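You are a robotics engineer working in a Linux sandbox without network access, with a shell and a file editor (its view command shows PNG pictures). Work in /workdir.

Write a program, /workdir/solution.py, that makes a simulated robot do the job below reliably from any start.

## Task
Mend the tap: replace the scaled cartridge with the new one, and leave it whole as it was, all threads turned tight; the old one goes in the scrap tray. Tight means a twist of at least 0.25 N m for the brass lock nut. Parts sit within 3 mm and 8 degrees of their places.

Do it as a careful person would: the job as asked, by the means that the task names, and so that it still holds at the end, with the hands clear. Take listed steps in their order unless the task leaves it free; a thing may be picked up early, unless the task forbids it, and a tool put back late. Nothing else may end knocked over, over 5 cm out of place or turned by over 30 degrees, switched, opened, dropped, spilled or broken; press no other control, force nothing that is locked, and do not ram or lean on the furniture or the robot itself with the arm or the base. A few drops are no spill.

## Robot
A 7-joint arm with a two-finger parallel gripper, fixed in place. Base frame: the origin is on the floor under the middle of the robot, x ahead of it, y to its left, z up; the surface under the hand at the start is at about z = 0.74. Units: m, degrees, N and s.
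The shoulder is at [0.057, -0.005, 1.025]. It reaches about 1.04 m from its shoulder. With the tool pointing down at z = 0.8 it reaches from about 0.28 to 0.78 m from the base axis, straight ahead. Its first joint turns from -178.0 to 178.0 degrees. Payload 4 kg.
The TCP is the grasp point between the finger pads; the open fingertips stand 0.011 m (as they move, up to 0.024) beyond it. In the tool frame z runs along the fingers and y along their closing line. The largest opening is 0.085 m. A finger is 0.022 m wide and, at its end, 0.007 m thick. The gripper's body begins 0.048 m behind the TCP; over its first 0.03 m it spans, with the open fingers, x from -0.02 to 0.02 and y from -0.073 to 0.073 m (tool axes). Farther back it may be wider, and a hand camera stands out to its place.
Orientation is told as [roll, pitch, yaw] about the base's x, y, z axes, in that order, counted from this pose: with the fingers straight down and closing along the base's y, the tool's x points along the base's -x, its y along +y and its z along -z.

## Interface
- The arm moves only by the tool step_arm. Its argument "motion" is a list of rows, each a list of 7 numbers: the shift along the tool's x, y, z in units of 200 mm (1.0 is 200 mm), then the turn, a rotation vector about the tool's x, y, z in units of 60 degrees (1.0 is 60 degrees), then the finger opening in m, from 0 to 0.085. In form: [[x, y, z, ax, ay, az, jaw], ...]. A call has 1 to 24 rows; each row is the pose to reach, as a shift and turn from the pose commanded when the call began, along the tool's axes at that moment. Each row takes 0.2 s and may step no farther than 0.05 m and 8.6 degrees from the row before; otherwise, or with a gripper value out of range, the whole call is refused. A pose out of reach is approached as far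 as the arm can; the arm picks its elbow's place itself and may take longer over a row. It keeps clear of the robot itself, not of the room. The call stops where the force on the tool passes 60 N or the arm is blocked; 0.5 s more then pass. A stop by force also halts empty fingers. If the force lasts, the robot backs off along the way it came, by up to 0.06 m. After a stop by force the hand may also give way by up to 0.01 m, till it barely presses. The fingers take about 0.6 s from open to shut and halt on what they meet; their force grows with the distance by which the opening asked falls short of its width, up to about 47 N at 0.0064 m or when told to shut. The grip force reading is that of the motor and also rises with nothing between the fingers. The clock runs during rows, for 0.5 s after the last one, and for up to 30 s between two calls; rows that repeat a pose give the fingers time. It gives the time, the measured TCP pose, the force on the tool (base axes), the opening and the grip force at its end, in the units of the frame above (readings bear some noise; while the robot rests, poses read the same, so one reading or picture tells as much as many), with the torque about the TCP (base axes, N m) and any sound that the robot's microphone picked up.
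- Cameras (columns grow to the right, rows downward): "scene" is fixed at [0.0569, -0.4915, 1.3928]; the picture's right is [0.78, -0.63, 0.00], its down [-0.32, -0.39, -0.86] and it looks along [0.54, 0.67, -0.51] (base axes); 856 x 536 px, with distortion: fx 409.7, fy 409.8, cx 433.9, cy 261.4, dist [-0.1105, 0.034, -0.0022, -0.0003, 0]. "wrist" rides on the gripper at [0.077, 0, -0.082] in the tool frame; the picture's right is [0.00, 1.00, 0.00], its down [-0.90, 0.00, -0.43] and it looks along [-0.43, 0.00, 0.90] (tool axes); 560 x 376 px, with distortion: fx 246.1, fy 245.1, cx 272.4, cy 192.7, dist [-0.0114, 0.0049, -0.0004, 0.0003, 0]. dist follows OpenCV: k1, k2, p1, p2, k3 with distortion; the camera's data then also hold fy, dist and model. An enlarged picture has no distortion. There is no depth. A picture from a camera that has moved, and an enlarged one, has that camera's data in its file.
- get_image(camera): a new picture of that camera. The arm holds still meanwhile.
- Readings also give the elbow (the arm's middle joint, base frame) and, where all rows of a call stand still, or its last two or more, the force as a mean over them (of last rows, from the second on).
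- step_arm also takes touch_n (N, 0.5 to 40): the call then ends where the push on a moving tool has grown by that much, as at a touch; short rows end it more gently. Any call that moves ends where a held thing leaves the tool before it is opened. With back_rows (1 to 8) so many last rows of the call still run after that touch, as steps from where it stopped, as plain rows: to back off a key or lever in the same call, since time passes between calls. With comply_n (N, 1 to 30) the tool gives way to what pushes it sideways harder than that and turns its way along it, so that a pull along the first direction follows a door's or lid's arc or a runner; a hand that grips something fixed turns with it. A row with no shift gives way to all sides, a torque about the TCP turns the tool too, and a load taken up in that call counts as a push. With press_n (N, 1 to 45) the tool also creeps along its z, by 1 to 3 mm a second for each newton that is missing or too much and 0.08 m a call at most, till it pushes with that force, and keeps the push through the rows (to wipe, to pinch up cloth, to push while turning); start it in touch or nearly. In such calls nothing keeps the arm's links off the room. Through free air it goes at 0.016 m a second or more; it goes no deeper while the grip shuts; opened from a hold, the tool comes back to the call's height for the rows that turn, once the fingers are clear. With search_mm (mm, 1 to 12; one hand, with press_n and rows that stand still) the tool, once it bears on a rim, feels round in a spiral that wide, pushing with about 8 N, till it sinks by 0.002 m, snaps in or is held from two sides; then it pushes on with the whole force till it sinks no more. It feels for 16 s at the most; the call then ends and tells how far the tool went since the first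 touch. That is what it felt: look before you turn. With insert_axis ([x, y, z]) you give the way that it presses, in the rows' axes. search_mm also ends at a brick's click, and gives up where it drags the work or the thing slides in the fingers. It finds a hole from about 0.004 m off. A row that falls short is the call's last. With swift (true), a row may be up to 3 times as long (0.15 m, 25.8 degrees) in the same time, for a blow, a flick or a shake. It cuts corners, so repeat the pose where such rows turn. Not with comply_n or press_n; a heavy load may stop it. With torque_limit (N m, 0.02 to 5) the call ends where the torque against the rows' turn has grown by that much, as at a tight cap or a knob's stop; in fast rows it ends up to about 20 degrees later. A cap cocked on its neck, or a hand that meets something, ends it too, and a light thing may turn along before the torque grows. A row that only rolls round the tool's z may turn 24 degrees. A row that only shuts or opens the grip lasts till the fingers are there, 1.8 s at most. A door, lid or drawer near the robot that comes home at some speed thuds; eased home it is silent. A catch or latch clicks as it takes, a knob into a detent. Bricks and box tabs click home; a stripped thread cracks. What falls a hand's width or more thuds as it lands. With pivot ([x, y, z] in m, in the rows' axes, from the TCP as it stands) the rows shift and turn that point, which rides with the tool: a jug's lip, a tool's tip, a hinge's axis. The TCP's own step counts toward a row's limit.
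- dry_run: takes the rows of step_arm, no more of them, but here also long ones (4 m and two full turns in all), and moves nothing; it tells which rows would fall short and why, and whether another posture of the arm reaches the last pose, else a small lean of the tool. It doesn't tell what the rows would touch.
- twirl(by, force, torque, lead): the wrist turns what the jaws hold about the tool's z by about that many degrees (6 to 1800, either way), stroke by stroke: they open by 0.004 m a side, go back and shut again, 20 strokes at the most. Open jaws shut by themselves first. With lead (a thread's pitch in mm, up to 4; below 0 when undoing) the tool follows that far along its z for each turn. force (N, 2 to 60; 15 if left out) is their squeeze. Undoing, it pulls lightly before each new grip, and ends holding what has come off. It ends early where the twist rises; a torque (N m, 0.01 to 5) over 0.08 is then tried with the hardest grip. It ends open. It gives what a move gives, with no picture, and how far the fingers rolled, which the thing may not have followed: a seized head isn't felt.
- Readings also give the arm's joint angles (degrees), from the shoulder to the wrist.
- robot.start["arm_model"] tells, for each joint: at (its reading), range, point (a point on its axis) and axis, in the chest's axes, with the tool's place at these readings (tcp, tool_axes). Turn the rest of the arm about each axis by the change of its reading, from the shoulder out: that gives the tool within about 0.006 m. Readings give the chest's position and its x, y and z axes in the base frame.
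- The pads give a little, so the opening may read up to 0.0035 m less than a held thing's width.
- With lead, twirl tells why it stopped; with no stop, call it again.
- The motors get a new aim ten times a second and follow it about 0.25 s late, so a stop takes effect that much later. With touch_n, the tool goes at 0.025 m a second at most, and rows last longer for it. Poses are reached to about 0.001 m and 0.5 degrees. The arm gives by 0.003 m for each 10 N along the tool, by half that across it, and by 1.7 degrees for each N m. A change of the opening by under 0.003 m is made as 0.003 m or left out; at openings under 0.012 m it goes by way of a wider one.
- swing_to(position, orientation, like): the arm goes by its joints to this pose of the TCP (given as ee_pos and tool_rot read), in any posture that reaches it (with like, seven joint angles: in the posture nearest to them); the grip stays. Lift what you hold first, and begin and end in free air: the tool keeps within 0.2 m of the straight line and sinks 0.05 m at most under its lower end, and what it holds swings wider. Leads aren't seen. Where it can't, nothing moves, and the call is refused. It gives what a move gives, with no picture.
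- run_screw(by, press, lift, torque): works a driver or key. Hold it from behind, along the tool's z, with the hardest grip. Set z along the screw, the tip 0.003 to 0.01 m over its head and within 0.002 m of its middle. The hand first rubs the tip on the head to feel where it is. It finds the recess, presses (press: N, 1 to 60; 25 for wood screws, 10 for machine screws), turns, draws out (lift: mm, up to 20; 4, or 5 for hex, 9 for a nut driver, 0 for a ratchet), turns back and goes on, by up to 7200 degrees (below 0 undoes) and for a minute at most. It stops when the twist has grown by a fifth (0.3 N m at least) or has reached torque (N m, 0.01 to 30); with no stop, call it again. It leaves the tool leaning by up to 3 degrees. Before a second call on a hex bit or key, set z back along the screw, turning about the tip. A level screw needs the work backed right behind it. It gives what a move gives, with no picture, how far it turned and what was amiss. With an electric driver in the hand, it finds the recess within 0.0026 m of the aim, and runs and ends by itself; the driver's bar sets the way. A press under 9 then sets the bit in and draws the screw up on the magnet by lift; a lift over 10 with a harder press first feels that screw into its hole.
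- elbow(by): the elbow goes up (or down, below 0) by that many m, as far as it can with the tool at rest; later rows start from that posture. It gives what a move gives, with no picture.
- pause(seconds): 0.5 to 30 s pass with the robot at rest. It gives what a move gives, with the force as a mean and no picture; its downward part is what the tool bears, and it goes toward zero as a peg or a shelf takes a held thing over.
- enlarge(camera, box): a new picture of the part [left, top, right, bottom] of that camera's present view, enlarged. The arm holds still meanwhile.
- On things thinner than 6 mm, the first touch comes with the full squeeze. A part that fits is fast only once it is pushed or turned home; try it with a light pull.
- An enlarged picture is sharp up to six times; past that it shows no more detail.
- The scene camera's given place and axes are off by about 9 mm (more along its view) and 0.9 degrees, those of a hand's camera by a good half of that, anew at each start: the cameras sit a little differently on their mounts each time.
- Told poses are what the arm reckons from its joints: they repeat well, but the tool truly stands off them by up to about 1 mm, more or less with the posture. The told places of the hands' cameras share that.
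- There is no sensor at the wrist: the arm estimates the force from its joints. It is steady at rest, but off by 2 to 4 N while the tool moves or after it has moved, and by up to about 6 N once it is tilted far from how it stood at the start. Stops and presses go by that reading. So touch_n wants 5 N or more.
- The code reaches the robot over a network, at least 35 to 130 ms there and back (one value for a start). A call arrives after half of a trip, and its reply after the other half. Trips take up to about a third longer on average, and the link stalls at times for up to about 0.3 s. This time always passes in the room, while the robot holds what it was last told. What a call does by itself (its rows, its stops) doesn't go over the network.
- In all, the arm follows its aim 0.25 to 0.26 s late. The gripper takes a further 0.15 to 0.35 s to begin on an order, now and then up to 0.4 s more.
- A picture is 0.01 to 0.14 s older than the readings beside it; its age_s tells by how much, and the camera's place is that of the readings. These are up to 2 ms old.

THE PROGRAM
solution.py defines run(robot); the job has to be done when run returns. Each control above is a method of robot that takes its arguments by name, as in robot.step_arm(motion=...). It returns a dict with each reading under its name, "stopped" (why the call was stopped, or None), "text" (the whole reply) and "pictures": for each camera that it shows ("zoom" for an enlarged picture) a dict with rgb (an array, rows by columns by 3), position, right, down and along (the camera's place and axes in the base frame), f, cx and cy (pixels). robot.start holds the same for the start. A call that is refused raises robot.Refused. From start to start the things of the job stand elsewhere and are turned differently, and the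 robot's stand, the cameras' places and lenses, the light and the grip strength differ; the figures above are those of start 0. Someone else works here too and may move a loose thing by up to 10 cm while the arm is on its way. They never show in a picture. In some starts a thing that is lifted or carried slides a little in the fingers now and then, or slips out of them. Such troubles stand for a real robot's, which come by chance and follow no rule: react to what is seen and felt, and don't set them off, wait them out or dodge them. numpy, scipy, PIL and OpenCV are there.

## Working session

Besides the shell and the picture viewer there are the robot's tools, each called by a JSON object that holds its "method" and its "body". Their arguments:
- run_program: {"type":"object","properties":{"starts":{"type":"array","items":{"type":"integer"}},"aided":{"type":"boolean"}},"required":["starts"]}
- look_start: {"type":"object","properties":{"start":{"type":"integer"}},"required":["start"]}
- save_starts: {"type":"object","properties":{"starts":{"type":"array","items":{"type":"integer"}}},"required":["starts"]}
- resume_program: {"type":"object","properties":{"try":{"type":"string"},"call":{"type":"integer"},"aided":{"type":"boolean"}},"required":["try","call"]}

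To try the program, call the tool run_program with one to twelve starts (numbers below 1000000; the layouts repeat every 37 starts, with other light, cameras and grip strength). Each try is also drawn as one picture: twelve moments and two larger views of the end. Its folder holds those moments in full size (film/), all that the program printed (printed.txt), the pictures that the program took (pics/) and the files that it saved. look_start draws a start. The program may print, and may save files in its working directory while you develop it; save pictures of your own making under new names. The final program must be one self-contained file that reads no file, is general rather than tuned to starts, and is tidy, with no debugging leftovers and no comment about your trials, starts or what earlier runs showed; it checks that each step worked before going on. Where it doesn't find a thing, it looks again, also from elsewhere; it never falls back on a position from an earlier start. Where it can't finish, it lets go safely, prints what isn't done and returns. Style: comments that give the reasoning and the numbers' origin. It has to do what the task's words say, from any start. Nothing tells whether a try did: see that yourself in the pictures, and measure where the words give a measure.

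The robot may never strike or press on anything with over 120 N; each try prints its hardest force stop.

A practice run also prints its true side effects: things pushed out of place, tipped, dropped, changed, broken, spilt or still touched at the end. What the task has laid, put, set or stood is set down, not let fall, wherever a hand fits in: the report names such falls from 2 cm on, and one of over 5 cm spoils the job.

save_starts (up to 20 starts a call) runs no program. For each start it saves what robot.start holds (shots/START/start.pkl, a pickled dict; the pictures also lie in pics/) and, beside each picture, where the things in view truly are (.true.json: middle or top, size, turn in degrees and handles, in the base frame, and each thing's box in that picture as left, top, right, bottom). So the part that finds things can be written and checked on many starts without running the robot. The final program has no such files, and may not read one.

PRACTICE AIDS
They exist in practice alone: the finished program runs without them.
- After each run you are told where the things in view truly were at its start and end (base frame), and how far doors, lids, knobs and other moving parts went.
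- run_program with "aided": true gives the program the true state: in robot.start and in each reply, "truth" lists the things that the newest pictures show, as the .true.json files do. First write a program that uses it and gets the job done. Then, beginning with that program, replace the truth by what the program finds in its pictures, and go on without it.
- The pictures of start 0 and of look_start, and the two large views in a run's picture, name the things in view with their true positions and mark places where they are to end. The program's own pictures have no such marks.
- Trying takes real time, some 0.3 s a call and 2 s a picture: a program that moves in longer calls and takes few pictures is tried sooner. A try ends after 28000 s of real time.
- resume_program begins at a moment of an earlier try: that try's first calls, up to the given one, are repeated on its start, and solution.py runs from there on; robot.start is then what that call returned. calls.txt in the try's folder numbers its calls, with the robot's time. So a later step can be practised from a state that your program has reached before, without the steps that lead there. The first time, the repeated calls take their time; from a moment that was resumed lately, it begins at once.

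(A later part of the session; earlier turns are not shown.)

```bash
cd /workdir && cat dev/main.py dev/full.py dev/e_tap.py dev/lib.py dev/lg.sh dev/x.sh dev/mk.sh; ls dev; ls shots | wc -l
```

```text
import warnings; warnings.filterwarnings("ignore",message="Gimbal")
def _a(p): return np.round(Rotation.from_matrix(p[:3,:3]).as_euler('xyz',degrees=True),1).tolist()
def _m(p,z=0): return np.round((p[:3,3]-[0,0,z])*1000,1).tolist()
def spy_on(robot):
    import builtins
    spy=Spy(robot); g=globals(); bf=g['best_fit']
    def best(view,shape,*a,**k):
        p,s,l=bf(view,shape,*a,**k); nm=[n for n,v in g.items() if v is shape][0]
        spy.say('   fit',nm,round(s,2),*((_m(p,BENCH),_a(p),int(l)) if p is not None else ())); return p,s,l
    g['best_fit']=best
    def note(self,view,score,change):
        f=sys._getframe(1).f_code.co_name
        spy.say('   note',f,[round(float(x),4) if isinstance(x,(float,np.floating)) else x for x in score if np.ndim(x)==0],*((_m(change),_a(change)) if change is not None else ()))
        if self.held and spy.truth: spy.tell({OLD:'scaled'}.get(self.held,self.held))
    Job.note=note
    def pr(*a): spy.say('>>>',*a); builtins.print(f'[{spy.n}]',*a)
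    g['print']=pr
    run_=Arm.run
    return spy
def keep_state(job,spy):
    """State after every attempt, for resumed runs."""
    att=job.attempt
    def attempt(*a):
        r=att(*a); spy.say('=== done',a[0].__name__,*a[1:],r,'tap',_m(job.tap,BENCH) if job.tap is not None else None)
        if a[0].__name__=='survey' and r:
            st=dict(err=job.camera.error,in_tool=job.camera.in_tool,wood=job.colours.wood,at_start=[(v.picture,v.opening) for v in job.at_start],stations=job.stations,
                    grid=(job.inland[0].corner,job.inland[0].cell),inland=job.inland[1],leaflet=job.leaflet,first=job.latest.picture,shoulder=job.arm.shoulder,
                    start={k:v for k,v in spy.start.items() if k not in('pictures','truth')})
            pickle.dump(st,open('state_survey.pkl','wb')); spy.say('   leaflet',job.leaflet is not None and (_m(job.leaflet,BENCH),_a(job.leaflet)),'cam',_m(job.camera.error),_a(job.camera.error),'new',job.places.get(NEW,np.eye(4))[:2,3])
        pickle.dump({k:getattr(job,k) for k in('tap','tray','places')},open(f'state_{spy.n:03d}.pkl','wb'))
        return r
    job.attempt=attempt
def revive(spy,folder,n,now=True):
    """A Job as it was after call n of an earlier try."""
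    st=pickle.load(open(f'/workdir/runs/{folder}/state_survey.pkl','rb')); real=spy.start
    spy.start=dict(st['start'],pictures={'wrist':st['first']}); job=Job(spy); spy.start=real
    job.camera.error=st['err']; job.colours.wood=st['wood']; job.stations=st['stations']; job.leaflet=st['leaflet']
    job.at_start=[View(p,job.camera,o) for p,o in st['at_start']]
    g=Grid((0,0),0.7,st['grid'][1]); g=Grid(st['grid'][0]-g.corner,0.7,g.cell); job.inland=(g,st['inland'])
    job.__dict__.update(pickle.load(open(f'/workdir/runs/{folder}/state_{n:03d}.pkl','rb')))
    if now:
        job.arm.reading=real if 'ee_pos' in real else spy.pause(seconds=0.5); job.arm.sync(); job.arm.jaw=0.0 if job.held else min(0.085,job.arm.reading['opening'])
    return job
def guarded(spy,f):
    import traceback
    try: f()
    except Exception as e:
        spy.say(traceback.format_exc()); print('CRASH',repr(e)[:200])
def run(robot):
    spy=spy_on(robot); job=Job(spy); keep_state(job,spy); guarded(spy,job.mend)
def run(robot):
    spy=spy_on(robot); job=Job(spy); keep_state(job,spy)
    rng=np.random.default_rng(int(abs(spy.start['ee_pos'][0]*1e5)+abs(spy.start['ee_pos'][1]*1e7))+SEED)
    plan={k:rng.random()<p for k,p in ODDS.items()}; arm=job.arm; phase=['']
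    att=job.attempt
    def attempt(step,*n): phase[0]=step.__name__; return att(step,*n)
    job.attempt=attempt
    regard=job.regard
    def regard_():
        regard(); key=(job.held,'on' if phase[0]=='put_on' else 'off')
        if plan.get(key) and sys._getframe(1).f_code.co_name in('lift_clear','bring'):
            plan[key]=False; off=np.r_[rng.normal(0,0.005,2),0.003]; tilt=np.clip(rng.normal(0,7,2),-12,12)*[1,job.held!='lever']
            arm.to(arm.pos+0.004*UP).to(arm.pose()@frame(off,0,tilt[1]*1.0,tilt[0])).wait(1); arm.run()
            arm.to(jaw=job.handle.span+0.02).wait(3); arm.run(); print('MONKEY drops',*key,np.round(off*1e3),np.round(tilt))
            arm.sync(); arm.to(job.raised(arm.pose(),arm.pos[2]+0.05),step=0.02); arm.run(); arm.to(jaw=0.0).wait(1); job.go()
    job.regard=regard_
    find=job.find
    def find_(name):
        v=find(name); spy.say('   found',name,bool(v)); spy.tell({OLD:'scaled'}.get(name,name)); return v
    job.find=find_
    guarded(spy,job.mend)
SEED=0
ODDS={('lever','off'):0.6,('shroud','off'):0.5,('nut','off'):0.4,(OLD,'off'):0.7,(NEW,'on'):0.5,('nut','on'):0.3,('shroud','on'):0.3,('lever','on'):0.4}

import pickle,glob,time,sys
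from PIL import Image,ImageDraw
def load(f): return pickle.load(open(f,'rb'))
class Run:
    def __init__(s,name,cal=(2,4)):
        s.name=name; d=s.raw(0); st=dict(d['reading'],pictures=d['pictures']); s.start=st
        s.cam=Camera(st)
        s.col=Colours(s.view(0))
        for n in (0,)+tuple(cal): v=s.view(n); s.cam.add(v,s.col.masks(v)['wood'])
        s.cam.solve()
    def raw(s,n): return load(glob.glob(f'runs/{s.name}/p{n:03d}_*.pkl')[0])
    def nums(s,tag): return sorted(int(f.split('/p')[-1][:3]) for f in glob.glob(f'runs/{s.name}/p*{tag}*.pkl'))
    def view(s,n):
        d=s.raw(n); p=d['pictures']; v=View(p.get('zoom') or p['wrist'],s.cam,d['reading']['opening']); v.truth={t['name']:t for t in d['truth'] or []}; v.zoom='zoom' in p; v.n=n; v.reading=d['reading']; return v
def overlay(view,items,k=1,text=''):
    im=Image.fromarray(view.rgb).resize((560*k,376*k),Image.LANCZOS); d=ImageDraw.Draw(im)
    for shape,pose in items:
        if pose is None: continue
        for u,v in (drawn(view,shape,pose)[1]+.5)*k: d.point((u,v),fill=(0,255,0)); d.point((u+1,v),fill=(0,255,0))
    d.text((3,3),text,fill=(255,255,0)); return im
def sheet(ims,cols,w=560,out='pics/a.png'):
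    h=w*ims[0].size[1]//ims[0].size[0]; W=Image.new('RGB',(cols*w,-(-len(ims)//cols)*h))
    for k,i in enumerate(ims): W.paste(i.resize((w,h),Image.LANCZOS),(k%cols*w,k//cols*h))
    W.save(out)
def ang(p): return np.round(Rotation.from_matrix(p[:3,:3]).as_euler('xyz',degrees=True),1)
def mm(p): return np.round((p[:3,3]-[0,0,BENCH])*1000,1)
np.set_printoptions(suppress=True,linewidth=200)
class Run10(Run):
    def __init__(s,k):
        s.name=f'010_start{k}'; s.start=load(f'runs/{s.name}/vA.pkl'); s.cam=Camera(s.start); s.T={}
        for n in 'ABC': s.cam.add(s.view(n))
        s.cam.solve()
    def view(s,n):
        d=load(f'runs/{s.name}/v{n}.pkl'); p=d['pictures']; v=View(p.get('zoom') or p['wrist'],s.cam,0.085); v.truth={t['name']:t for t in d['truth'] or []}; s.T.update(v.truth); v.n=n; return v
class RunS(Run):
    """A run of the full program, with its own calibration."""
    def __init__(s,name):
        s.name=name; d=s.raw(0); s.start=dict(d['reading'],pictures=d['pictures']); s.cam=Camera(s.start); s.st=load(f'runs/{name}/state_survey.pkl'); s.cam.error=s.st['err']
class FakeRobot:
    Refused=RuntimeError
    def __init__(s,st): s.start=st
    def dry_run(s,**k): return {'text':'every row is in reach'}
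def offline(folder,n):
    st=load(f'runs/{folder}/state_survey.pkl'); job=Job(FakeRobot(dict(st['start'],pictures={'wrist':st['first']})))
    job.camera.error=st['err']; job.colours.wood=st['wood']; job.stations=st['stations']; job.leaflet=st['leaflet']
    job.at_start=[View(p,job.camera,o) for p,o in st['at_start']]
    g=Grid((0,0),0.7,st['grid'][1]); g=Grid(st['grid'][0]-g.corner,0.7,g.cell); job.inland=(g,st['inland'])
    job.__dict__.update(load(f'runs/{folder}/state_{n:03d}.pkl')); return job
import json
class Pics:
    """The pictures of a run without logs; the camera is uncorrected."""
    def __init__(s,name):
        s.name=name; p=s.pic(0); tool=frame((0,0,0)); s.cam=Camera.__new__(Camera); s.cam.error=np.eye(4)
        s.cam.in_tool=load('runs/020_start57/state_survey.pkl')['in_tool']; s.col=Colours(s.view(0))
    def pic(s,n):
        f=[f for f in glob.glob(f'runs/{s.name}/pics/{n:03d}_*.png') if 'scene' not in f][0]
        return dict(json.load(open(f[:-3]+'json')),rgb=np.array(Image.open(f).convert('RGB')))
    def view(s,n,op=0.085): return View(s.pic(n),s.cam,op)
#!/bin/bash
# compact view of a log: dir from to
awk -v a=${2:-0} -v b=${3:-9999} '{ if ($1 ~ /^[0-9]+$/) n=$1; if (n>=a && n<=b) print }' /workdir/runs/$1/log.txt | sed -e "s/, / /g; s/stopped in row/STOP/; s/the force on the tool changed by as much as was asked.*/touch/; s/: the commanded.*//; s/-0\.0\b/0/g; s/\b0\.0\b/0/g; s/chrome //; s/^     T/  T/" | cut -c1-${4:-200}
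#!/bin/bash
cd /workdir; f=$1; shift; cat src/[a-y]_*.py dev/lib.py $f > /tmp/x.py; python3 /tmp/x.py "$@"
#!/bin/bash
cd /workdir; cat src/[a-y]_*.py dev/log.py "$@" > solution.py; python3 -m py_compile solution.py && python3 -m pyflakes solution.py 2>/dev/null; wc -l solution.py
aided1.py
e1.py
e_drop.py
e_flip.py
e_hit.py
e_pull.py
e_sunk.py
e_tap.py
ed.py
f.sh
fallback_022.py
final.py
fitshape.py
full.py
lg.sh
lib.py
log.py
main.py
mk.sh
pm.py
pv.py
s2.sh
shapes0.py
sk.sh
slips.py
survey.py
survey2.py
t_b2.py
t_b3.py
t_blue.py
t_cal.py
t_cal2.py
t_g.py
t_lv.py
t_sh.py
t_sh2.py
t_survey.py
v0.py
x.sh
38
```

```bash
cd /workdir && dev/lg.sh 029_start122 0 60 230; cat dev/e_pull.py; cat dev/log.py
```

```text
1 survey t1.8 n6 [463.6 -277.8 399.4] [0.2 0.1 55.6] F [0.34 0.68 -0.48] Tz 0.06 op 85.1 0 q7 -95  
   fit WHOLE_TAP 0.32 [689.5 147.5 0] [0 0 -178.1] 2724
3 survey t6.0 n11 [543.9 -74.9 400.1] [0 15.0 171.3] F [0.4 -0.42 0.69] Tz 0.02 op 85.1 0 q7 -12  
5 survey t7.8 n6 [536.5 112.7 399.9] [0.2 27.9 -166.9] F [0.62 -1.36 1.06] Tz 0.05 op 85.1 0 q7 -10  
6 unwind t11.1 n0 [537.2 111.9 400.5] [0.2 27.9 -166.5] F [0 0 0.1] Tz -0.08 op 85.1 0 q7 0 {'position': [0.5370805149737019 0.1117773779994296 1.1400000000000001] 'orientation': [np.float64(0) np.float64(28.000000000000007) np.fl
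8 survey t12.9 n6 [461.1 282.4 399.4] [-0.2 15.1 -145.0] F [-0.34 -0.19 0.72] Tz 0.07 op 85.1 0 q7 -2  
10 hover t15.0 n7 [613.0 145.2 268.2] [-0.2 0 -178.4] F [-0.25 -0.12 -0.21] Tz -0.05 op 85.1 0 q7 -13  
   fit WHOLE_TAP 0.59 [699.4 150.6 0] [0 0 -180.0] 2022
   fit TRAY 0.47 [623.3 392.0 0] [0 0 60.7] 1899
   fit TRAY 0.41 [622.6 391.0 0] [0 0 60.3] 1751
   fit TRAY 0.46 [622.6 391.5 0] [0 0 58.9] 1744
   fit TRAY 0.44 [623.1 392.4 0] [0 0 59.7] 2122
=== done survey True tap [699.4 150.6 0]
   leaflet ([884.5 -22.3 0] [0 0 -169.8]) cam [-0.5 4.9 0.6] [0 -0.2 0.7] new [0.75833083 0.02677292]
13 grip_on_tap t24.9 n4 [695.1 150.2 210.1] [-0.2 29.0 179.9] F [0.46 -0.51 1.01] Tz -0.01 op 60.4 0 q7 -22  
14 reach_down t27.3 n6 [694.8 150.5 167.3] [-0.2 29.0 179.9] F [0.7 -0.2 2.2] Tz 0.16 op 60.4 0 q7 -24 {'touch_n': 7} 
15 grip_on_tap t29.1 n2 [694.9 150.1 167.5] [-0.1 29.0 179.9] F [0.73 -0.06 2.08] Tz 0.15 op 42.2 45 q7 -24  
16 strain t30.9 n6 [695.0 150.1 167.5] [-0.1 28.7 179.9] F [6.51 1.79 -12.71] Tz 0.14 op 42.2 45 q7 -23  
17 strain t32.5 n5 [695.1 150.1 167.7] [0.1 27.8 180.0] F [9.96 3.27 -22.44] Tz 0.14 op 42.2 44 q7 -23  
18 strain t34.0 n5 [695.4 150.2 168.1] [0.4 27.1 -180.0] F [9.81 2.76 -22.25] Tz 0.13 op 42.2 44 q7 -23  
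19 strain t36.1 n5 [695.5 150.3 168.3] [0.5 26.4 -179.9] F [10.95 3.51 -22.26] Tz 0.2 op 42.2 44 q7 -22  ['stops so far: 1' 'STOP 5: the arm was blocked; the commanded pose is now the measured one']
>>> Setback: STOP 5: the arm was blocked; the commanded pose is now the measured one.
20 recover t37.6 n2 [694.9 150.4 168.6] [0.5 26.4 -179.9] F [1.34 0.02 0.73] Tz 0.08 op 60.0 0 q7 -22  ['stops so far: 1']
21 rise t38.8 n3 [694.9 149.9 218.7] [0.5 26.4 -180.0] F [-0.6 0.6 -0.5] Tz -0.12 op 60.0 0 q7 -21  ['stops so far: 1']
22 hover t40.9 n7 [680.3 23.8 139.5] [-0.1 -0.2 -177.8] F [0.21 0 -0.42] Tz -0.02 op 84.7 0 q7 0  ['stops so far: 1']
   fit CARTRIDGE 0.67 [758.9 26.6 0] [0 0 41.0] 312
   found new cartridge True
  T new cartridge [0.761 0.028 0.775] 131.0 tilt 0 [0.74 0.811]
24 grip_on_tap t43.9 n7 [693.7 150.4 210.4] [0 29.1 179.9] F [0.48 -0.77 1.84] Tz 0.06 op 60.0 0 q7 -22  ['stops so far: 1']
25 reach_down t46.4 n6 [693.5 149.7 168.0] [0 29.1 179.8] F [0.7 -1.0 1.7] Tz 0.14 op 60.0 0 q7 -24 {'touch_n': 7} ['stops so far: 1']
26 grip_on_tap t48.2 n2 [693.5 150.2 168.2] [0 29.1 179.8] F [0.61 -1.09 1.6] Tz 0.14 op 42.2 45 q7 -24  ['stops so far: 1']
27 strain t50.0 n6 [693.6 150.2 168.3] [0 28.8 179.9] F [8.49 0.31 -12.99] Tz 0.14 op 42.2 45 q7 -23  ['stops so far: 1']
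28 strain t51.5 n5 [693.8 150.2 168.3] [0.2 27.9 179.9] F [11.49 2.29 -23.26] Tz 0.07 op 42.2 44 q7 -23  ['stops so far: 1']
29 strain t53.1 n5 [694.0 150.2 168.5] [0.3 27.1 180.0] F [10.18 3.03 -22.76] Tz 0.05 op 42.2 45 q7 -23  ['stops so far: 1']
30 strain t55.1 n5 [694.1 150.3 168.7] [0.5 26.4 180.0] F [10.77 2.79 -22.82] Tz 0.11 op 42.2 44 q7 -22  ['stops so far: 2' 'STOP 5: the arm was blocked; the commanded pose is now the measured one']
>>> Setback: STOP 5: the arm was blocked; the commanded pose is now the measured one.
31 recover t56.5 n2 [692.9 150.2 169.4] [0.5 26.4 180.0] F [1.04 -0.79 -0.14] Tz 0.01 op 60.0 0 q7 -22  ['stops so far: 2']
32 rise t57.6 n3 [693.2 150.1 219.0] [0.5 26.4 180.0] F [0.5 0.2 -0.2] Tz -0.03 op 60.0 0 q7 -21  ['stops so far: 2']
33 hover t59.7 n7 [681.4 23.6 139.6] [0.2 0 -177.9] F [0.11 0.61 0.23] Tz 0.06 op 84.7 0 q7 0  ['stops so far: 2']
   fit CARTRIDGE 0.66 [759.0 26.6 0] [0 0 41.0] 283
   found new cartridge True
  T new cartridge [0.761 0.028 0.775] 131.0 tilt 0 [0.74 0.811]
35 grip_on_tap t62.7 n7 [693.6 150.3 210.8] [0.1 29.0 -179.8] F [-0.09 -0.8 1.67] Tz 0.07 op 60.0 0 q7 -22  ['stops so far: 2']
36 reach_down t65.2 n6 [693.6 150.2 168.4] [0.1 29.0 -179.8] F [1.1 -1.8 2.7] Tz 0.21 op 60.0 0 q7 -23 {'touch_n': 7} ['stops so far: 2']
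37 grip_on_tap t67.2 n2 [693.4 150.1 168.9] [0.1 29.0 -179.8] F [0.94 -1.77 2.7] Tz 0.19 op 42.2 44 q7 -23  ['stops so far: 2']
38 strain t69.0 n6 [693.5 150.1 168.9] [0.1 28.7 -179.8] F [9.55 0.95 -11.95] Tz 0.18 op 42.2 44 q7 -23  ['stops so far: 2']
39 strain t70.5 n5 [693.6 150.2 169.1] [0.2 27.8 -179.8] F [12.11 1.63 -22.44] Tz 0.17 op 42.2 45 q7 -22  ['stops so far: 2']
40 strain t72.1 n5 [693.8 150.2 169.4] [0.4 27.0 -179.7] F [10.57 2.54 -22.27] Tz 0.14 op 42.2 44 q7 -22  ['stops so far: 2']
41 strain t74.2 n5 [694.0 150.4 169.6] [0.6 26.2 -179.7] F [10.86 2.35 -22.32] Tz 0.21 op 42.2 45 q7 -22  ['stops so far: 3' 'STOP 5: the arm was blocked; the commanded pose is now the measured one']
>>> Setback: STOP 5: the arm was blocked; the commanded pose is now the measured one.
42 recover t75.7 n2 [693.1 150.3 170.4] [0.6 26.2 -179.7] F [1.13 -1.06 0.44] Tz 0.04 op 60.0 0 q7 -22  ['stops so far: 3']
43 rise t76.9 n3 [693.7 150.0 220.9] [0.6 26.2 -179.7] F [0 0.1 -0.9] Tz -0.02 op 60.0 0 q7 -20  ['stops so far: 3']
44 hover t79.0 n7 [681.4 23.9 139.7] [0 -0.2 -177.6] F [-0.14 0.29 -0.06] Tz 0.05 op 84.7 0 q7 0  ['stops so far: 3']
   fit CARTRIDGE 0.64 [759.3 26.5 0] [0 0 40.9] 283
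   found new cartridge True
  T new cartridge [0.761 0.028 0.775] 131.0 tilt 0 [0.74 0.811]
46 grip_on_tap t81.8 n7 [693.7 150.1 210.7] [0 28.9 179.8] F [0.02 -1.52 1.19] Tz 0.14 op 60.0 0 q7 -22  ['stops so far: 3']
47 reach_down t84.2 n6 [693.9 150.1 168.1] [0 28.9 179.9] F [-0.3 -0.7 2.5] Tz 0.15 op 60.0 0 q7 -23 {'touch_n': 7} ['stops so far: 3']
48 grip_on_tap t86.3 n2 [693.9 150.1 168.1] [0 28.9 179.9] F [-0.26 -0.67 2.49] Tz 0.14 op 42.2 45 q7 -23  ['stops so far: 3']
49 strain t88.0 n6 [693.9 150.1 168.2] [0.1 28.6 179.9] F [7.63 0.77 -12.7] Tz 0.16 op 42.2 44 q7 -23  ['stops so far: 3']
50 strain t89.6 n5 [694.1 150.2 168.4] [0.2 27.7 179.9] F [11.04 2.21 -22.35] Tz 0.18 op 42.2 44 q7 -22  ['stops so far: 3']
51 strain t91.1 n5 [694.2 150.2 168.6] [0.4 27.0 180.0] F [11.41 3.14 -22.37] Tz 0.14 op 42.2 44 q7 -22  ['stops so far: 3']
52 strain t93.2 n5 [694.1 150.4 168.8] [0.6 26.1 180.0] F [10.03 3.14 -21.25] Tz 0.13 op 42.2 44 q7 -22  ['stops so far: 4' 'STOP 5: the arm was blocked; the commanded pose is now the measured one']
>>> Setback: STOP 5: the arm was blocked; the commanded pose is now the measured one.
53 recover t94.7 n2 [693.8 150.2 169.1] [0.6 26.2 180.0] F [0.65 -0.54 0.85] Tz 0.03 op 60.0 0 q7 -22  ['stops so far: 4']
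54 rise t95.9 n3 [693.4 149.9 219.6] [0.5 26.2 180.0] F [0.1 -0.2 -0.3] Tz -0.07 op 60.0 0 q7 -21  ['stops so far: 4']
55 hover t98.0 n7 [681.4 23.8 139.4] [0 0 -178.0] F [0.09 0.2 -0.13] Tz 0.05 op 84.7 0 q7 0  ['stops so far: 4']
   fit CARTRIDGE 0.65 [759.2 26.8 0] [0 0 41.0] 283
   found new cartridge True
  T new cartridge [0.761 0.028 0.775] 131.0 tilt 0 [0.74 0.811]
57 grip_on_tap t100.8 n7 [694.2 150.3 210.6] [0 28.9 179.9] F [1.6 -1.28 1.2] Tz 0.15 op 60.0 0 q7 -22  ['stops so far: 4']
58 reach_down t103.3 n6 [694.2 150.3 168.5] [0 28.9 180.0] F [1.1 -0.2 1.0] Tz 0.16 op 60.0 0 q7 -23 {'touch_n': 7} ['stops so far: 4']
59 grip_on_tap t105.1 n2 [694.2 150.4 168.9] [0 28.9 179.9] F [1.0 -0.32 1.06] Tz 0.15 op 42.2 44 q7 -23  ['stops so far: 4']
60 strain t106.9 n6 [694.3 150.4 168.9] [0 28.5 179.9] F [6.67 0.96 -11.78] Tz 0.16 op 42.2 44 q7 -22  ['stops so far: 4']
def run(robot):
    spy=spy_on(robot); job=Job(spy); keep_state(job,spy); guarded(spy,lambda: test(job,spy))
def test(job,spy):
    arm=job.arm
    job.attempt(job.survey); job.attempt(job.take_off,'lever'); job.attempt(job.take_off,'shroud')
    h=PARTS['nut'].handles[0]; seat=job.seat('nut')
    for lean in (0,38):
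        tool=grasp(h,seat,arm.bearing(seat[:3,3])+180,lean)
        job.travel(job.above(tool,0.74+0.165),0.066); job.reach_down(tool); job.grip('nut',h,seat)
        for el in (0,-0.1,-0.1):
            if el:
                r=spy.elbow(by=el); arm.reading=r; arm.sync(); spy.say(r['joint angles'],r['elbow'])
            low=arm.pos.copy()
            for k in range(3):
                arm.to(arm.pos+0.008*UP,step=.004).wait(2); s=arm.run(); spy.say(arm.reading['joint angles'],arm.reading['elbow'])
                if s: break
            arm.to(low,step=.008); arm.run()
        job.release(seat); job.rise(0.05)
        r=spy.elbow(by=0.3); arm.reading=r; arm.sync()


# ---------------------------------------------------------------- development only
import pickle, sys
class Spy:
    """Logs every call and keeps every picture."""
    def __init__(s, robot):
        s.r=robot; s.start=robot.start; s.Refused=robot.Refused; s.n=0; s.tag=''; s.truth={}; s.f=open('log.txt','w'); s.last=robot.start
        s.keep(robot.start,'start')
    def say(s,*a):
        s.f.write(" ".join(str(x) for x in a)+"\n"); s.f.flush()
    def keep(s,r,name):
        for t in r.get('truth') or []:
            if 'centre' in t: s.truth[t['name']]=t
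        if r['pictures']:
            pics={k:v for k,v in r['pictures'].items() if k!='scene' or name!='start'}
            pickle.dump(dict(pictures=pics,truth=r.get('truth'),reading={k:v for k,v in s.last.items() if k not in('pictures','truth')}),open(f'p{s.n:03d}_{name}.pkl','wb'))
    def __getattr__(s,name):
        def call(**kw):
            r=getattr(s.r,name)(**kw); s.n+=1
            tag=[]; f=sys._getframe(1)
            while f and len(tag)<2:
                if f.f_code.co_name not in('run','call','look','zoom','grip','release','<lambda>','<module>','send','go','attempt','mend','travel','view_from','<listcomp>','<genexpr>'): tag.append(f.f_code.co_name)
                f=f.f_back
            if 'ee_pos' in r:
                s.last=r
                keys=('mean force','time','ee_pos','tool_rot','ft_','opening','grip_force','joint angles','elbow','chest','joints allow')
                x=[l[:110] for l in r['text'].split('\n') if not l.startswith(keys)]
                o={k:v for k,v in kw.items() if k not in('motion','swift')}
                p=r['ee_pos']
                s.say(s.n,tag[0],f"t{r['time']} n{len(kw.get('motion',[]))} [{p[0]*1e3:.1f} {p[1]*1e3:.1f} {(p[2]-.74)*1e3:.1f}]",r['tool_rot'],'F',r.get('mean force',r['ft_force']),'Tz',r['ft_torque'][2],'op',round(r['opening']*1e3,1),round(r['grip_force']),'q7',round(r['joint angles'][6]),o or '',x or '')
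            if name=='dry_run': s.say(s.n,'dry',r['text'][:90]); return r
            s.keep(r,'_'.join(tag[::-1]))
            return r
        return call
    def tell(s,*names):
        for n,t in s.truth.items():
            if any(k in n for k in names): s.say('     T',n,t['centre'],t['yaw'],'tilt',t['tilt'],t['foot_top_z'])
```

```bash
cd /workdir && ls runs | tr '\n' ' ' ; grep -h "" runs/029_start122/calls.txt | sed -n 1,50p | cut -c1-200
```

```text
002_start1 004_start0 005_start0 006_start0 007_start0 008_start0 009_start0 010_start11 010_start13 010_start24 010_start32 010_start4 010_start6 011_start13 011_start24 011_start4 011_start6 012_start6 013_start0 013_start11 013_start18 013_start20 013_start21 013_start23 013_start24 013_start27 013_start28 013_start32 013_start33 013_start4 014_start0 014_start24 014_start4 014_start6 015_start0 015_start24 015_start4 016_start0 016_start24 016_start4 017_start24 017_start48 017_start55 017_start57 017_start58 017_start6 017_start65 017_start69 018_start24 019_start0 019_start48 019_start57 019_start58 019_start6 019_start69 020_start13 020_start4 020_start48 020_start57 020_start6 020_start69 021_start48 022_start101 022_start102 022_start103 022_start104 022_start105 022_start106 022_start107 022_start108 024_start101 025_start101 026_start110 026_start111 026_start112 026_start113 026_start114 026_start115 026_start116 026_start117 026_start118 026_start119 026_start120 026_start121 027_start116 028_start116 029_start122 029_start123 029_start124 029_start125 029_start126 029_start127 029_start128 029_start129 029_start130 029_start131 1 1.8 s step_arm
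2 1.9 s get_image
3 6.0 s step_arm
4 6.0 s get_image
5 7.8 s step_arm
6 11.1 s swing_to
7 11.1 s get_image
8 12.9 s step_arm
9 13.0 s get_image
10 15.0 s step_arm
11 15.1 s get_image
12 19.5 s enlarge
13 24.9 s step_arm
14 27.3 s step_arm
15 29.1 s step_arm
16 30.9 s step_arm
17 32.5 s step_arm
18 34.0 s step_arm
19 36.1 s step_arm
20 37.6 s step_arm
21 38.8 s step_arm
22 40.9 s step_arm
23 41.0 s enlarge
24 43.9 s step_arm
25 46.4 s step_arm
26 48.2 s step_arm
27 50.0 s step_arm
28 51.5 s step_arm
29 53.1 s step_arm
30 55.1 s step_arm
31 56.5 s step_arm
32 57.6 s step_arm
33 59.7 s step_arm
34 59.8 s enlarge
35 62.7 s step_arm
36 65.2 s step_arm
37 67.2 s step_arm
38 69.0 s step_arm
39 70.5 s step_arm
40 72.1 s step_arm
41 74.2 s step_arm
42 75.7 s step_arm
43 76.9 s step_arm
44 79.0 s step_arm
45 79.0 s enlarge
46 81.8 s step_arm
47 84.2 s step_arm
48 86.3 s step_arm
49 88.0 s step_arm
50 89.6 s step_arm
```

```bash
cd /workdir && for d in 016_start24 016_start0 016_start4 018_start24; do echo == $d; dev/lg.sh $d 0 200 190 | grep -v "fit\|note" | tail -60 | head -70; done 2>/dev/null | head -150
```

```text
== 016_start24
1 survey t2.3 n7 [540.8 95.7 399.8] [0.1 -0.1 -78.7] F [0.38 -2.1 -0.37] Tz 0 op 85.1 0 q7 73  
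3 survey t5.8 n8 [515.0 182.5 400.4] [0.1 15.2 -158.2] F [-0.69 -2.88 -0.03] Tz 0.08 op 85.1 0 q7 -7  
5 survey t7.6 n5 [549.8 -1.8 399.9] [0 28.2 179.9] F [-0.12 -2.72 0.77] Tz 0.08 op 85.1 0 q7 2  
7 survey t9.4 n5 [513.1 -184.7 400.0] [-0.1 15.3 157.8] F [0.09 -2.9 -0.24] Tz 0.1 op 85.1 0 q7 -5  
9 hover t11.8 n7 [674.2 -1.1 268.2] [0 -0.1 179.6] F [0.12 -1.23 -0.85] Tz 0.02 op 85.1 0 q7 -12  
=== done survey True tap [749.3 1.0 0]
   leaflet ([926.8 -165.3 0] [0 0 -177.6]) cam [-3.4 -2.7 0.2] [-0.1 0.3 -0.2] new [ 0.68320873 -0.14637253]
12 grip_on_tap t20.4 n4 [747.0 0.2 211.6] [0 0 179.6] F [0.88 -1.68 -0.54] Tz 0.14 op 60.5 0 q7 -5  
13 reach_down t23.1 n6 [749.7 0.7 164.7] [0 0 179.6] F [0.2 -1.2 -0.6] Tz 0.13 op 60.5 0 q7 -8 {'touch_n': 7} 
14 grip_on_tap t25.1 n2 [749.7 0.3 165.1] [0.1 0 179.6] F [0.15 -1.38 -0.72] Tz 0.11 op 41.9 42 q7 -8  
15 strain t26.9 n6 [749.7 0.3 165.1] [0.1 -0.2 179.6] F [3.54 0.46 -13.53] Tz 0.09 op 41.9 43 q7 -8  
16 strain t28.5 n5 [749.9 0.3 165.2] [0 -0.9 179.6] F [7.92 -0.07 -14.11] Tz 0.1 op 41.9 42 q7 -7  
17 strain t30.6 n5 [750.1 0.3 165.2] [-0.1 -1.7 179.6] F [8.52 -0.48 -13.82] Tz 0.13 op 41.9 43 q7 -6  ['stops so far: 1' 'STOP 5: the arm was blocked; the commanded pose is now the measured
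>>> Setback: STOP 5: the arm was blocked; the commanded pose is now the measured one.
18 recover t32.1 n2 [749.4 -0.1 166.0] [0 -1.7 179.6] F [-0.31 -0.87 -1.52] Tz 0.03 op 60.0 0 q7 -6  ['stops so far: 1']
19 rise t33.3 n3 [737.4 0.5 215.5] [0 -1.7 179.6] F [-0.9 -1.7 -0.7] Tz 0.04 op 60.0 0 q7 -5  ['stops so far: 1']
20 grip_on_tap t34.5 n3 [746.5 1.0 211.7] [0 0.1 -179.9] F [-0.07 -1.96 -0.4] Tz 0.06 op 60.0 0 q7 -6  ['stops so far: 1']
21 reach_down t37.2 n6 [748.6 0.4 164.9] [0 0.1 -179.9] F [0.7 -3.8 1.1] Tz 0.08 op 60.0 0 q7 -9 {'touch_n': 7} ['stops so far: 1']
22 grip_on_tap t39.3 n2 [748.6 0.3 165.4] [0.1 0.2 -179.9] F [0.73 -3.82 1.11] Tz 0.08 op 41.9 42 q7 -9  ['stops so far: 1']
23 strain t41.1 n6 [748.7 0.3 165.4] [0.1 -0.1 -179.9] F [3.02 -4.0 -11.65] Tz 0.07 op 41.9 43 q7 -8  ['stops so far: 1']
24 strain t42.8 n5 [748.9 0.3 165.4] [0 -0.9 -179.9] F [5.48 -2.8 -11.76] Tz 0.07 op 41.9 43 q7 -8  ['stops so far: 1']
25 strain t44.9 n5 [748.9 0.2 165.4] [-0.1 -1.6 -179.9] F [9.8 -3.32 -12.44] Tz 0.08 op 41.9 43 q7 -7  ['stops so far: 2' 'STOP 5: the arm was blocked; the commanded pose is now the measured
>>> Setback: STOP 5: the arm was blocked; the commanded pose is now the measured one.
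26 recover t46.3 n2 [748.7 0.5 166.1] [-0.1 -1.5 -179.9] F [0.76 -3.57 -0.25] Tz -0.02 op 60.0 0 q7 -7  ['stops so far: 2']
27 rise t47.6 n3 [735.9 0.4 215.8] [-0.1 -1.6 -179.9] F [0.3 -1.3 0.2] Tz -0.01 op 60.0 0 q7 -6  ['stops so far: 2']
28 grip_on_tap t48.8 n3 [746.5 0.1 211.8] [-0.2 -0.1 -179.9] F [-0.85 -1.74 0.05] Tz 0.01 op 60.0 0 q7 -6  ['stops so far: 2']
29 reach_down t51.5 n6 [748.9 0.2 165.3] [-0.2 -0.1 -179.9] F [0.2 -1.2 -0.4] Tz 0.09 op 60.0 0 q7 -9 {'touch_n': 7} ['stops so far: 2']
30 grip_on_tap t53.4 n2 [748.8 0.1 166.1] [-0.2 -0.1 -179.9] F [0.23 -1.0 -0.24] Tz 0.05 op 41.9 43 q7 -9  ['stops so far: 2']
31 strain t55.2 n6 [748.9 0.1 166.1] [-0.2 -0.3 -179.9] F [0.7 -1.56 -12.57] Tz 0.07 op 41.9 42 q7 -9  ['stops so far: 2']
32 strain t56.9 n5 [749.1 0.1 166.1] [-0.3 -1.0 -179.9] F [5.95 -1.79 -13.31] Tz 0.13 op 41.9 43 q7 -8  ['stops so far: 2']
33 strain t59.0 n5 [749.2 0.1 166.2] [-0.3 -1.8 -179.9] F [7.68 -2.02 -13.31] Tz 0.07 op 41.9 42 q7 -6  ['stops so far: 3' 'STOP 5: the arm was blocked; the commanded pose is now the measure
>>> Setback: STOP 5: the arm was blocked; the commanded pose is now the measured one.
34 recover t60.4 n2 [749.2 0.1 166.2] [-0.3 -1.8 -179.9] F [-0.63 -1.34 -1.13] Tz 0.02 op 60.0 0 q7 -6  ['stops so far: 3']
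35 rise t61.6 n3 [736.5 0.5 217.1] [-0.3 -1.7 -179.9] F [0.1 -1.8 -0.2] Tz -0.01 op 60.0 0 q7 -6  ['stops so far: 3']
36 grip_on_tap t63.0 n3 [747.0 0.1 212.1] [-0.1 0.1 -179.9] F [0.85 -2.11 -0.17] Tz 0.13 op 60.0 0 q7 -6  ['stops so far: 3']
37 reach_down t65.7 n6 [748.9 0.6 164.7] [-0.1 0 -179.9] F [0.1 -1.0 0.3] Tz 0.23 op 60.0 0 q7 -10 {'touch_n': 7} ['stops so far: 3']
38 grip_on_tap t67.8 n2 [748.9 0.4 165.0] [0 0.1 -179.9] F [0.14 -0.97 0.32] Tz 0.21 op 41.9 43 q7 -10  ['stops so far: 3']
39 strain t69.7 n6 [749.0 0.4 165.1] [0 -0.2 -179.9] F [1.51 -1.54 -12.2] Tz 0.19 op 41.9 42 q7 -10  ['stops so far: 3']
40 strain t71.3 n5 [749.2 0.4 165.1] [-0.1 -0.9 -179.9] F [6.11 -1.69 -12.83] Tz 0.22 op 41.9 43 q7 -9  ['stops so far: 3']
41 strain t73.4 n5 [749.4 0.3 165.1] [-0.1 -1.7 -179.9] F [7.75 -1.71 -12.9] Tz 0.21 op 41.9 42 q7 -7  ['stops so far: 4' 'STOP 5: the arm was blocked; the commanded pose is now the measured
>>> Setback: STOP 5: the arm was blocked; the commanded pose is now the measured one.
42 recover t74.9 n2 [749.4 0.4 165.2] [-0.1 -1.7 -179.9] F [0.01 -1.18 -0.71] Tz 0.14 op 60.0 0 q7 -7  ['stops so far: 4']
43 rise t76.1 n3 [737.2 0.9 215.1] [-0.2 -1.7 -179.9] F [0.6 -1.7 -0.5] Tz -0.03 op 60.0 0 q7 -6  ['stops so far: 4']
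44 grip_on_tap t77.3 n3 [746.7 0.1 212.5] [-0.2 -0.1 -180.0] F [0.27 -0.79 -0.19] Tz 0.05 op 60.0 0 q7 -6  ['stops so far: 4']
45 reach_down t80.0 n6 [748.9 -0.2 165.2] [-0.2 -0.1 -180.0] F [-0.1 -0.5 -0.7] Tz 0.14 op 60.0 0 q7 -10 {'touch_n': 7} ['stops so far: 4']
46 grip_on_tap t82.0 n2 [748.9 0.3 165.7] [-0.3 0 -180.0] F [-0.03 -0.42 -0.81] Tz 0.12 op 41.9 43 q7 -10  ['stops so far: 4']
47 strain t83.8 n6 [749.0 0.3 165.7] [-0.3 -0.3 -179.9] F [1.67 -0.93 -13.56] Tz 0.14 op 41.9 42 q7 -10  ['stops so far: 4']
48 strain t85.4 n5 [749.2 0.3 165.7] [-0.3 -1.0 -179.9] F [6.0 -1.69 -14.04] Tz 0.16 op 41.9 43 q7 -9  ['stops so far: 4']
49 strain t87.5 n5 [749.3 0.2 165.7] [-0.3 -1.8 -179.9] F [8.15 -1.66 -13.97] Tz 0.12 op 41.9 42 q7 -7  ['stops so far: 5' 'STOP 5: the arm was blocked; the commanded pose is now the measure
>>> Setback: STOP 5: the arm was blocked; the commanded pose is now the measured one.
50 recover t89.0 n2 [749.3 0.2 165.8] [-0.3 -1.8 -179.9] F [-0.36 -0.89 -1.94] Tz 0.11 op 60.0 0 q7 -7  ['stops so far: 5']
51 rise t90.4 n3 [736.5 0.1 216.0] [-0.3 -1.8 -179.9] F [0.7 -1.5 -0.6] Tz 0.02 op 60.0 0 q7 -6  ['stops so far: 5']
=== done take_off lever False tap [749.3 0.3 0]
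>>> Not done: take the lever off; take the shroud off; take the nut off; put the old cartridge in the tray; put the new cartridge on; put the nut on; put the shroud on; put the lever on; che
== 016_start0
135 screw t271.5 n24 [650.2 49.9 130.1] [-0.1 0.1 122.8] F [0.4 3.5 -0.9] Tz -0.3 op 48.0 45 q7 -40 {'torque_limit': 0.45} ['STOP 22: the torque grew by the amount asked; the commanded pose 
136 screw t272.5 n9 [650.2 49.8 130.1] [-0.1 0 122.4] F [1.9 3.1 -0.9] Tz 0.03 op 48.0 45 q7 -40 {'torque_limit': 0.45} ['STOP 3: the torque grew by the amount asked; the commanded pose is n
137 put_on t273.9 n2 [650.2 49.7 130.2] [-0.1 0 122.7] F [-0.39 2.45 -0.9] Tz 0.04 op 66.4 0 q7 -40  
138 rise t274.9 n2 [649.9 49.5 160.7] [-0.1 0.1 122.7] F [1.2 3.9 -1.3] Tz 0.02 op 66.4 0 q7 -41  
=== done put_on nut True tap [649.9 50.2 0]
139 hover t277.0 n7 [408.4 145.4 138.3] [0.1 0.1 -156.8] F [-1.61 3.13 -0.74] Tz 0 op 85.2 0 q7 7  
141 pick t278.7 n4 [478.7 175.9 58.2] [0.1 0.1 -156.8] F [-1.15 3.14 -0.99] Tz 0.02 op 73.2 0 q7 9  
143 reach_down t281.1 n5 [477.9 175.3 21.0] [0.1 0.1 -156.8] F [-1.5 2.6 2.1] Tz -0.01 op 73.2 0 q7 10 {'touch_n': 7} 
144 pick t283.0 n2 [478.1 175.4 21.3] [0.1 0.2 -156.8] F [-2.2 3.02 2.32] Tz 0 op 55.2 47 q7 10  
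145 rise t284.1 n2 [479.0 175.8 52.1] [0.1 0.2 -156.8] F [-0.9 0.3 -0.6] Tz 0.03 op 55.2 46 q7 10  
  T dome shroud [0.481 0.177 0.787] -72.0 tilt 0 [0.77 0.803]
147 put_on t288.1 n14 [648.6 50.2 189.7] [0 0.4 -174.9] F [-0.19 2.76 -0.13] Tz 0.01 op 54.8 45 q7 8  
  T dome shroud [0.651 0.05 0.925] -87.0 tilt 0 [0.909 0.942]
149 touch_down t292.4 n14 [475.1 174.3 52.7] [-0.1 5.7 -157.0] F [-1.69 2.43 -1.35] Tz -0.02 op 54.8 46 q7 11  
150 touch_down t294.7 n8 [476.0 174.5 23.0] [-0.1 5.8 -157.0] F [-1.5 1.7 1.4] Tz 0.06 op 54.8 46 q7 12 {'touch_n': 6} ['STOP 6: touch
151 park t296.1 n2 [476.0 174.5 23.0] [-0.1 5.8 -157.0] F [-1.34 1.74 1.46] Tz 0.06 op 73.6 0 q7 12  
152 rise t297.3 n3 [475.4 174.5 73.3] [-0.1 5.9 -157.0] F [-1.4 2.2 0.5] Tz -0.08 op 73.6 0 q7 10  
153 hover t298.7 n4 [407.9 146.2 139.2] [0 -0.1 -157.0] F [-0.79 2.94 0.7] Tz 0.04 op 85.2 0 q7 7  
155 pick t300.4 n4 [477.2 176.4 58.4] [0 -0.2 -157.0] F [-0.66 3.24 -1.48] Tz 0.03 op 73.2 0 q7 8  
157 reach_down t302.8 n5 [476.7 176.0 21.7] [0 -0.2 -157.0] F [-1.7 3.1 -0.8] Tz 0.08 op 73.2 0 q7 9 {'touch_n': 7} 
158 pick t304.9 n2 [476.9 176.0 22.0] [0 -0.1 -157.0] F [-1.44 3.1 -1.08] Tz 0.07 op 54.8 47 q7 9  
159 rise t305.9 n2 [477.0 176.3 52.0] [0 -0.1 -157.0] F [-2.1 3.8 -1.0] Tz -0.03 op 54.8 47 q7 8  
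  T dome shroud [0.478 0.177 0.786] -70.0 tilt 0 [0.77 0.802]
161 put_on t309.8 n14 [647.1 50.8 188.4] [0.4 3.4 -174.7] F [0.32 2.43 -0.51] Tz -0.08 op 54.8 46 q7 8  
  T dome shroud [0.649 0.051 0.923] -87.0 tilt 4 [0.904 0.941]
163 put_on t311.8 n6 [647.5 50.9 158.8] [0.4 3.4 -174.7] F [-0.72 2.25 -0.71] Tz 0.03 op 54.8 46 q7 9  
164 lower_onto_tap t314.1 n8 [647.8 50.6 129.3] [0.4 3.4 -174.7] F [0.6 3.8 1.8] Tz -0.07 op 54.8 47 q7 9 {'touch_n': 7} ['STOP 8: touch
165 put_on t315.5 n2 [647.2 50.7 128.6] [0.4 3.4 -174.7] F [-0.34 2.99 0.21] Tz -0.08 op 72.8 0 q7 9  
166 press_home t316.9 n4 [649.0 50.1 171.5] [-0.4 0.2 -174.8] F [-1.2 3.9 -0.8] Tz 0.06 op 72.8 0 q7 8  
167 press_home t318.3 n2 [649.2 50.0 172.4] [0 0 -174.8] F [-1.22 3.24 -0.16] Tz -0.02 op 30.4 0 q7 8  
168 press_home t320.0 n5 [650.0 50.5 161.3] [0 0 -174.8] F [-0.9 2.1 1.4] Tz -0.07 op 30.4 0 q7 8 {'touch_n': 6} ['STOP 5: touch
169 strain t321.6 n5 [650.1 50.4 160.5] [0 0.5 -174.8] F [-2.79 2.08 15.9] Tz -0.05 op 31.2 2 q7 8  
170 strain t323.2 n5 [649.8 50.3 159.9] [-0.1 0.7 -174.9] F [-10.19 0.92 28.79] Tz -0.02 op 29.2 10 q7 8  ['heard: snap']
171 press_home t324.4 n3 [649.9 50.1 160.5] [-0.2 0.3 -174.9] F [-1.6 2.7 3.6] Tz 0.01 op 27.6 2 q7 8  
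172 press_home t325.2 n2 [648.9 50.0 178.8] [-0.2 0.1 -174.9] F [0.4 2.1 -0.9] Tz -0.13 op 27.2 0 q7 8  ['STOP 2: the held thing left the tool; the commanded pose is now the measured one']
>>> Setback: STOP 2: the held thing left the tool; the commanded pose is now the measured one.
173 rise t326.4 n3 [648.8 50.2 228.4] [-0.2 0 -174.9] F [-0.3 2.2 -0.9] Tz -0.05 op 30.0 0 q7 7  
174 grip_on_tap t328.8 n8 [649.8 50.1 176.7] [0 0 94.8] F [-0.92 1.62 0.26] Tz -0.01 op 73.2 0 q7 -67  
175 reach_down t331.6 n7 [650.4 50.0 127.2] [0 0 94.8] F [0.3 1.7 -0.3] Tz 0.09 op 73.2 0 q7 -65 {'touch_n': 7} 
176 grip_on_tap t333.5 n2 [649.8 50.5 127.3] [0 0 94.8] F [0.33 1.93 0.08] Tz 0.1 op 55.2 46 q7 -65  
177 strain t335.3 n6 [649.8 50.5 127.3] [0 0 94.8] F [5.53 1.82 -17.7] Tz 0.09 op 55.2 46 q7 -65  
178 strain t336.9 n5 [651.1 50.8 149.0] [-0.1 0 94.8] F [-0.98 0.26 -0.47] Tz 0 op 55.2 46 q7 -66  ['heard: pop']
179 lift_clear t338.4 n5 [649.9 50.1 186.5] [-0.1 0 94.8] F [-1.8 3.9 -0.5] Tz -0.02 op 55.2 47 q7 -67  
  T dome shroud [0.65 0.05 0.921] -88.0 tilt 0 [0.904 0.937]
181 touch_down t342.6 n16 [478.5 178.3 54.7] [-0.1 4.3 112.6] F [0.14 2.13 -1.09] Tz 0.08 op 55.2 47 q7 -59  
182 touch_down t344.8 n8 [478.5 178.2 23.1] [0 4.4 112.7] F [-0.7 1.5 1.0] Tz 0.04 op 55.2 46 q7 -57 {'touch_n': 6} ['STOP 6: touch
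183 park t346.4 n2 [479.3 178.7 24.2] [0 4.3 112.7] F [-1.49 2.11 -0.57] Tz 0.01 op 72.8 0 q7 -57  
184 rise t347.6 n3 [478.9 178.4 74.7] [-0.1 4.3 112.7] F [-0.5 2.3 -0.2] Tz -0.02 op 72.8 0 q7 -60  
185 hover t349.9 n8 [409.5 146.0 139.8] [-0.2 0 -156.9] F [-0.62 2.21 -0.87] Tz 0.02 op 85.2 0 q7 -12  
187 pick t351.6 n4 [480.1 178.5 59.2] [-0.2 0 -156.9] F [-1.07 2.8 0.81] Tz -0.02 op 73.2 0 q7 -15  
189 reach_down t354.0 n5 [479.4 178.9 22.5] [-0.2 0 -156.9] F [-0.6 2.6 0] Tz -0.01 op 73.2 0 q7 -16 {'touch_n': 7} 
190 pick t355.9 n2 [479.4 178.8 22.6] [-0.2 0 -156.9] F [-0.55 2.67 -0.1] Tz -0.02 op 54.8 46 q7 -16  
191 rise t356.9 n2 [479.7 178.1 52.9] [-0.2 0 -156.9] F [-0.8 1.9 -1.2] Tz -0.03 op 54.8 47 q7 -15  
  T dome shroud [0.48 0.178 0.787] -70.0 tilt 0 [0.77 0.803]
193 touch_down t358.3 n3 [478.0 176.4 56.1] [-0.3 3.8 -156.9] F [-0.35 1.86 -0.27] Tz -0.01 op 54.8 46 q7 -16  
194 touch_down t360.5 n8 [478.4 177.0 23.8] [-0.2 3.8 -156.9] F [-1.1 4.3 0.1] Tz -0.04 op 54.8 46 q7 -17 {'touch_n': 6} ['STOP 6: touch
195 park t361.9 n2 [478.5 177.0 23.9] [-0.2 3.8 -156.9] F [-0.93 4.27 0.32] Tz -0.05 op 72.8 0 q7 -17  
196 rise t363.1 n3 [478.3 176.3 74.1] [-0.2 3.9 -156.9] F [-1.6 0.7 -1.4] Tz 0.08 op 72.8 0 q7 -15  
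197 hover t364.5 n4 [409.2 147.3 139.3] [-0.1 0 -156.9] F [-0.36 2.16 -1.06] Tz 0.04 op 85.2 0 q7 -12  
199 pick t366.3 n4 [479.0 177.6 58.6] [-0.1 -0.1 -156.9] F [-0.76 2.49 -0.73] Tz -0.05 op 73.2 0 q7 -14  
== 016_start4
109 regrip_nut t211.6 n2 [150.7 -549.3 133.8] [-0.1 0 -115.4] F [-0.68 -0.38 0.42] Tz 0.08 op 48.3 42 q7 108  
110 screw t212.6 n2 [150.7 -549.3 133.8] [-0.1 -0.1 -115.4] F [-1.2 0.8 5.2] Tz 0.08 op 48.3 42 q7 108  
111 screw t218.8 n15 [149.4 -549.5 132.3] [0 0.1 -45.6] F [-2.0 0.6 4.2] Tz 0.15 op 48.3 42 q7 -107 {'torque_limit': 0.45} 
112 regrip_nut t220.6 n3 [150.7 -548.9 131.8] [0 0.1 -45.6] F [-0.78 0.17 0.76] Tz 0.16 op 66.4 0 q7 -108  
113 regrip_nut t225.6 n15 [151.1 -549.3 132.1] [-0.3 -0.1 -115.6] F [-0.3 -1.3 1.9] Tz 0.14 op 66.4 0 q7 108  
114 regrip_nut t227.4 n2 [150.8 -549.3 132.2] [-0.4 -0.1 -115.6] F [-0.47 -0.83 2.01] Tz 0.13 op 48.8 42 q7 108  
115 screw t228.4 n2 [150.8 -549.3 132.2] [-0.4 -0.2 -115.6] F [-1.8 1.2 8.0] Tz 0.14 op 48.8 42 q7 108  
116 screw t233.4 n15 [149.4 -549.3 130.8] [-0.1 0.2 -45.5] F [-4.5 -2.0 2.3] Tz 0.16 op 48.8 41 q7 -107 {'torque_limit': 0.45} 
117 regrip_nut t234.9 n3 [150.8 -548.9 130.6] [-0.1 0.2 -45.6] F [-0.76 0.62 0.93] Tz -0.01 op 66.9 0 q7 -108  
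118 regrip_nut t239.9 n15 [150.7 -549.6 130.8] [-0.2 0.2 -115.2] F [0.2 1.4 0.3] Tz 0 op 66.9 0 q7 109  
119 regrip_nut t241.8 n2 [150.7 -549.4 130.9] [-0.3 0.2 -115.6] F [-0.29 1.88 0.85] Tz -0.03 op 48.8 42 q7 108  
120 screw t242.7 n2 [150.7 -549.4 130.9] [-0.3 0.2 -115.6] F [-1.3 3.5 6.6] Tz -0.01 op 48.8 41 q7 108  
121 screw t249.6 n24 [149.3 -551.5 129.9] [-0.1 0 45.4] F [-1.5 0.3 0.7] Tz 0.23 op 48.8 42 q7 -29 {'torque_limit': 0.45} ['STOP 20: the torque grew by the amount asked; the commanded pose i
122 screw t252.2 n9 [149.2 -551.4 129.7] [0 0.1 39.7] F [-1.7 -0.4 1.7] Tz 0.17 op 48.8 42 q7 -34 {'torque_limit': 0.45} ['STOP 5: the torque grew by the amount asked; the commanded pose is 
123 put_on t253.6 n2 [149.2 -551.4 129.7] [0 0 39.8] F [-0.98 -0.53 1.34] Tz 0.13 op 65.9 0 q7 -34  
124 rise t254.5 n2 [149.2 -551.6 159.7] [0 0.1 39.8] F [-1.6 -0.3 0.6] Tz -0.04 op 65.9 0 q7 -35  
=== done put_on nut True tap [150.3 -550.3 0]
125 hover t256.6 n7 [196.8 -268.4 139.0] [0.1 0 117.6] F [0.21 0.06 -0.21] Tz 0.12 op 84.8 0 q7 8  
127 pick t258.6 n4 [231.8 -336.8 58.4] [0 -0.1 117.5] F [-0.67 -0.13 -0.28] Tz 0.21 op 72.8 0 q7 14  
129 reach_down t261.1 n5 [231.5 -336.1 21.7] [0 -0.1 117.5] F [-1.2 -0.3 0.9] Tz 0.15 op 72.8 0 q7 16 {'touch_n': 7} 
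130 pick t263.1 n2 [231.5 -336.0 21.7] [0 -0.1 117.5] F [-1.13 -0.23 0.98] Tz 0.15 op 55.2 42 q7 16  
131 rise t264.1 n2 [231.5 -335.8 52.1] [0 -0.2 117.5] F [-0.1 0.2 -0.4] Tz 0.1 op 55.2 41 q7 15  
  T dome shroud [0.232 -0.337 0.787] -162.0 tilt 0 [0.771 0.803]
133 put_on t268.1 n14 [149.2 -547.0 186.9] [-0.1 1.9 99.7] F [-0.43 -0.41 0.56] Tz 0.13 op 55.2 42 q7 12  
  T dome shroud [0.149 -0.548 0.922] -180.0 tilt 2 [0.904 0.939]
135 put_on t269.8 n5 [149.6 -548.0 156.9] [-0.1 1.9 99.7] F [-0.67 0.03 1.38] Tz 0.13 op 55.2 42 q7 13  
136 lower_onto_tap t272.2 n8 [150.0 -548.1 128.2] [-0.1 1.9 99.7] F [-1.5 -0.1 1.5] Tz 0.13 op 55.2 42 q7 14 {'touch_n': 7} ['STOP 8: touch
137 put_on t273.5 n2 [149.8 -547.3 128.0] [-0.1 1.9 99.7] F [-1.28 -0.3 0.96] Tz 0.04 op 73.3 0 q7 14  
138 press_home t274.9 n4 [150.3 -549.4 173.0] [0.1 0.1 99.7] F [-0.9 0.5 1.7] Tz 0.13 op 73.3 0 q7 12  
139 press_home t276.5 n2 [150.4 -549.4 172.8] [0.1 0.1 99.7] F [-0.95 0.48 1.76] Tz 0.14 op 29.6 0 q7 12  
140 press_home t278.2 n5 [150.5 -550.3 161.6] [0.1 0 99.7] F [-0.6 1.6 1.4] Tz 0.16 op 29.6 0 q7 12 {'touch_n': 6} ['STOP 5: touch
141 strain t279.8 n5 [150.2 -550.6 161.3] [0 0.5 99.7] F [-1.24 3.78 16.38] Tz 0.18 op 30.1 2 q7 13  
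142 strain t281.4 n5 [150.0 -550.2 159.7] [-0.2 0.8 99.8] F [-1.19 7.69 31.73] Tz 0.18 op 30.7 5 q7 13  ['heard: snap']
```

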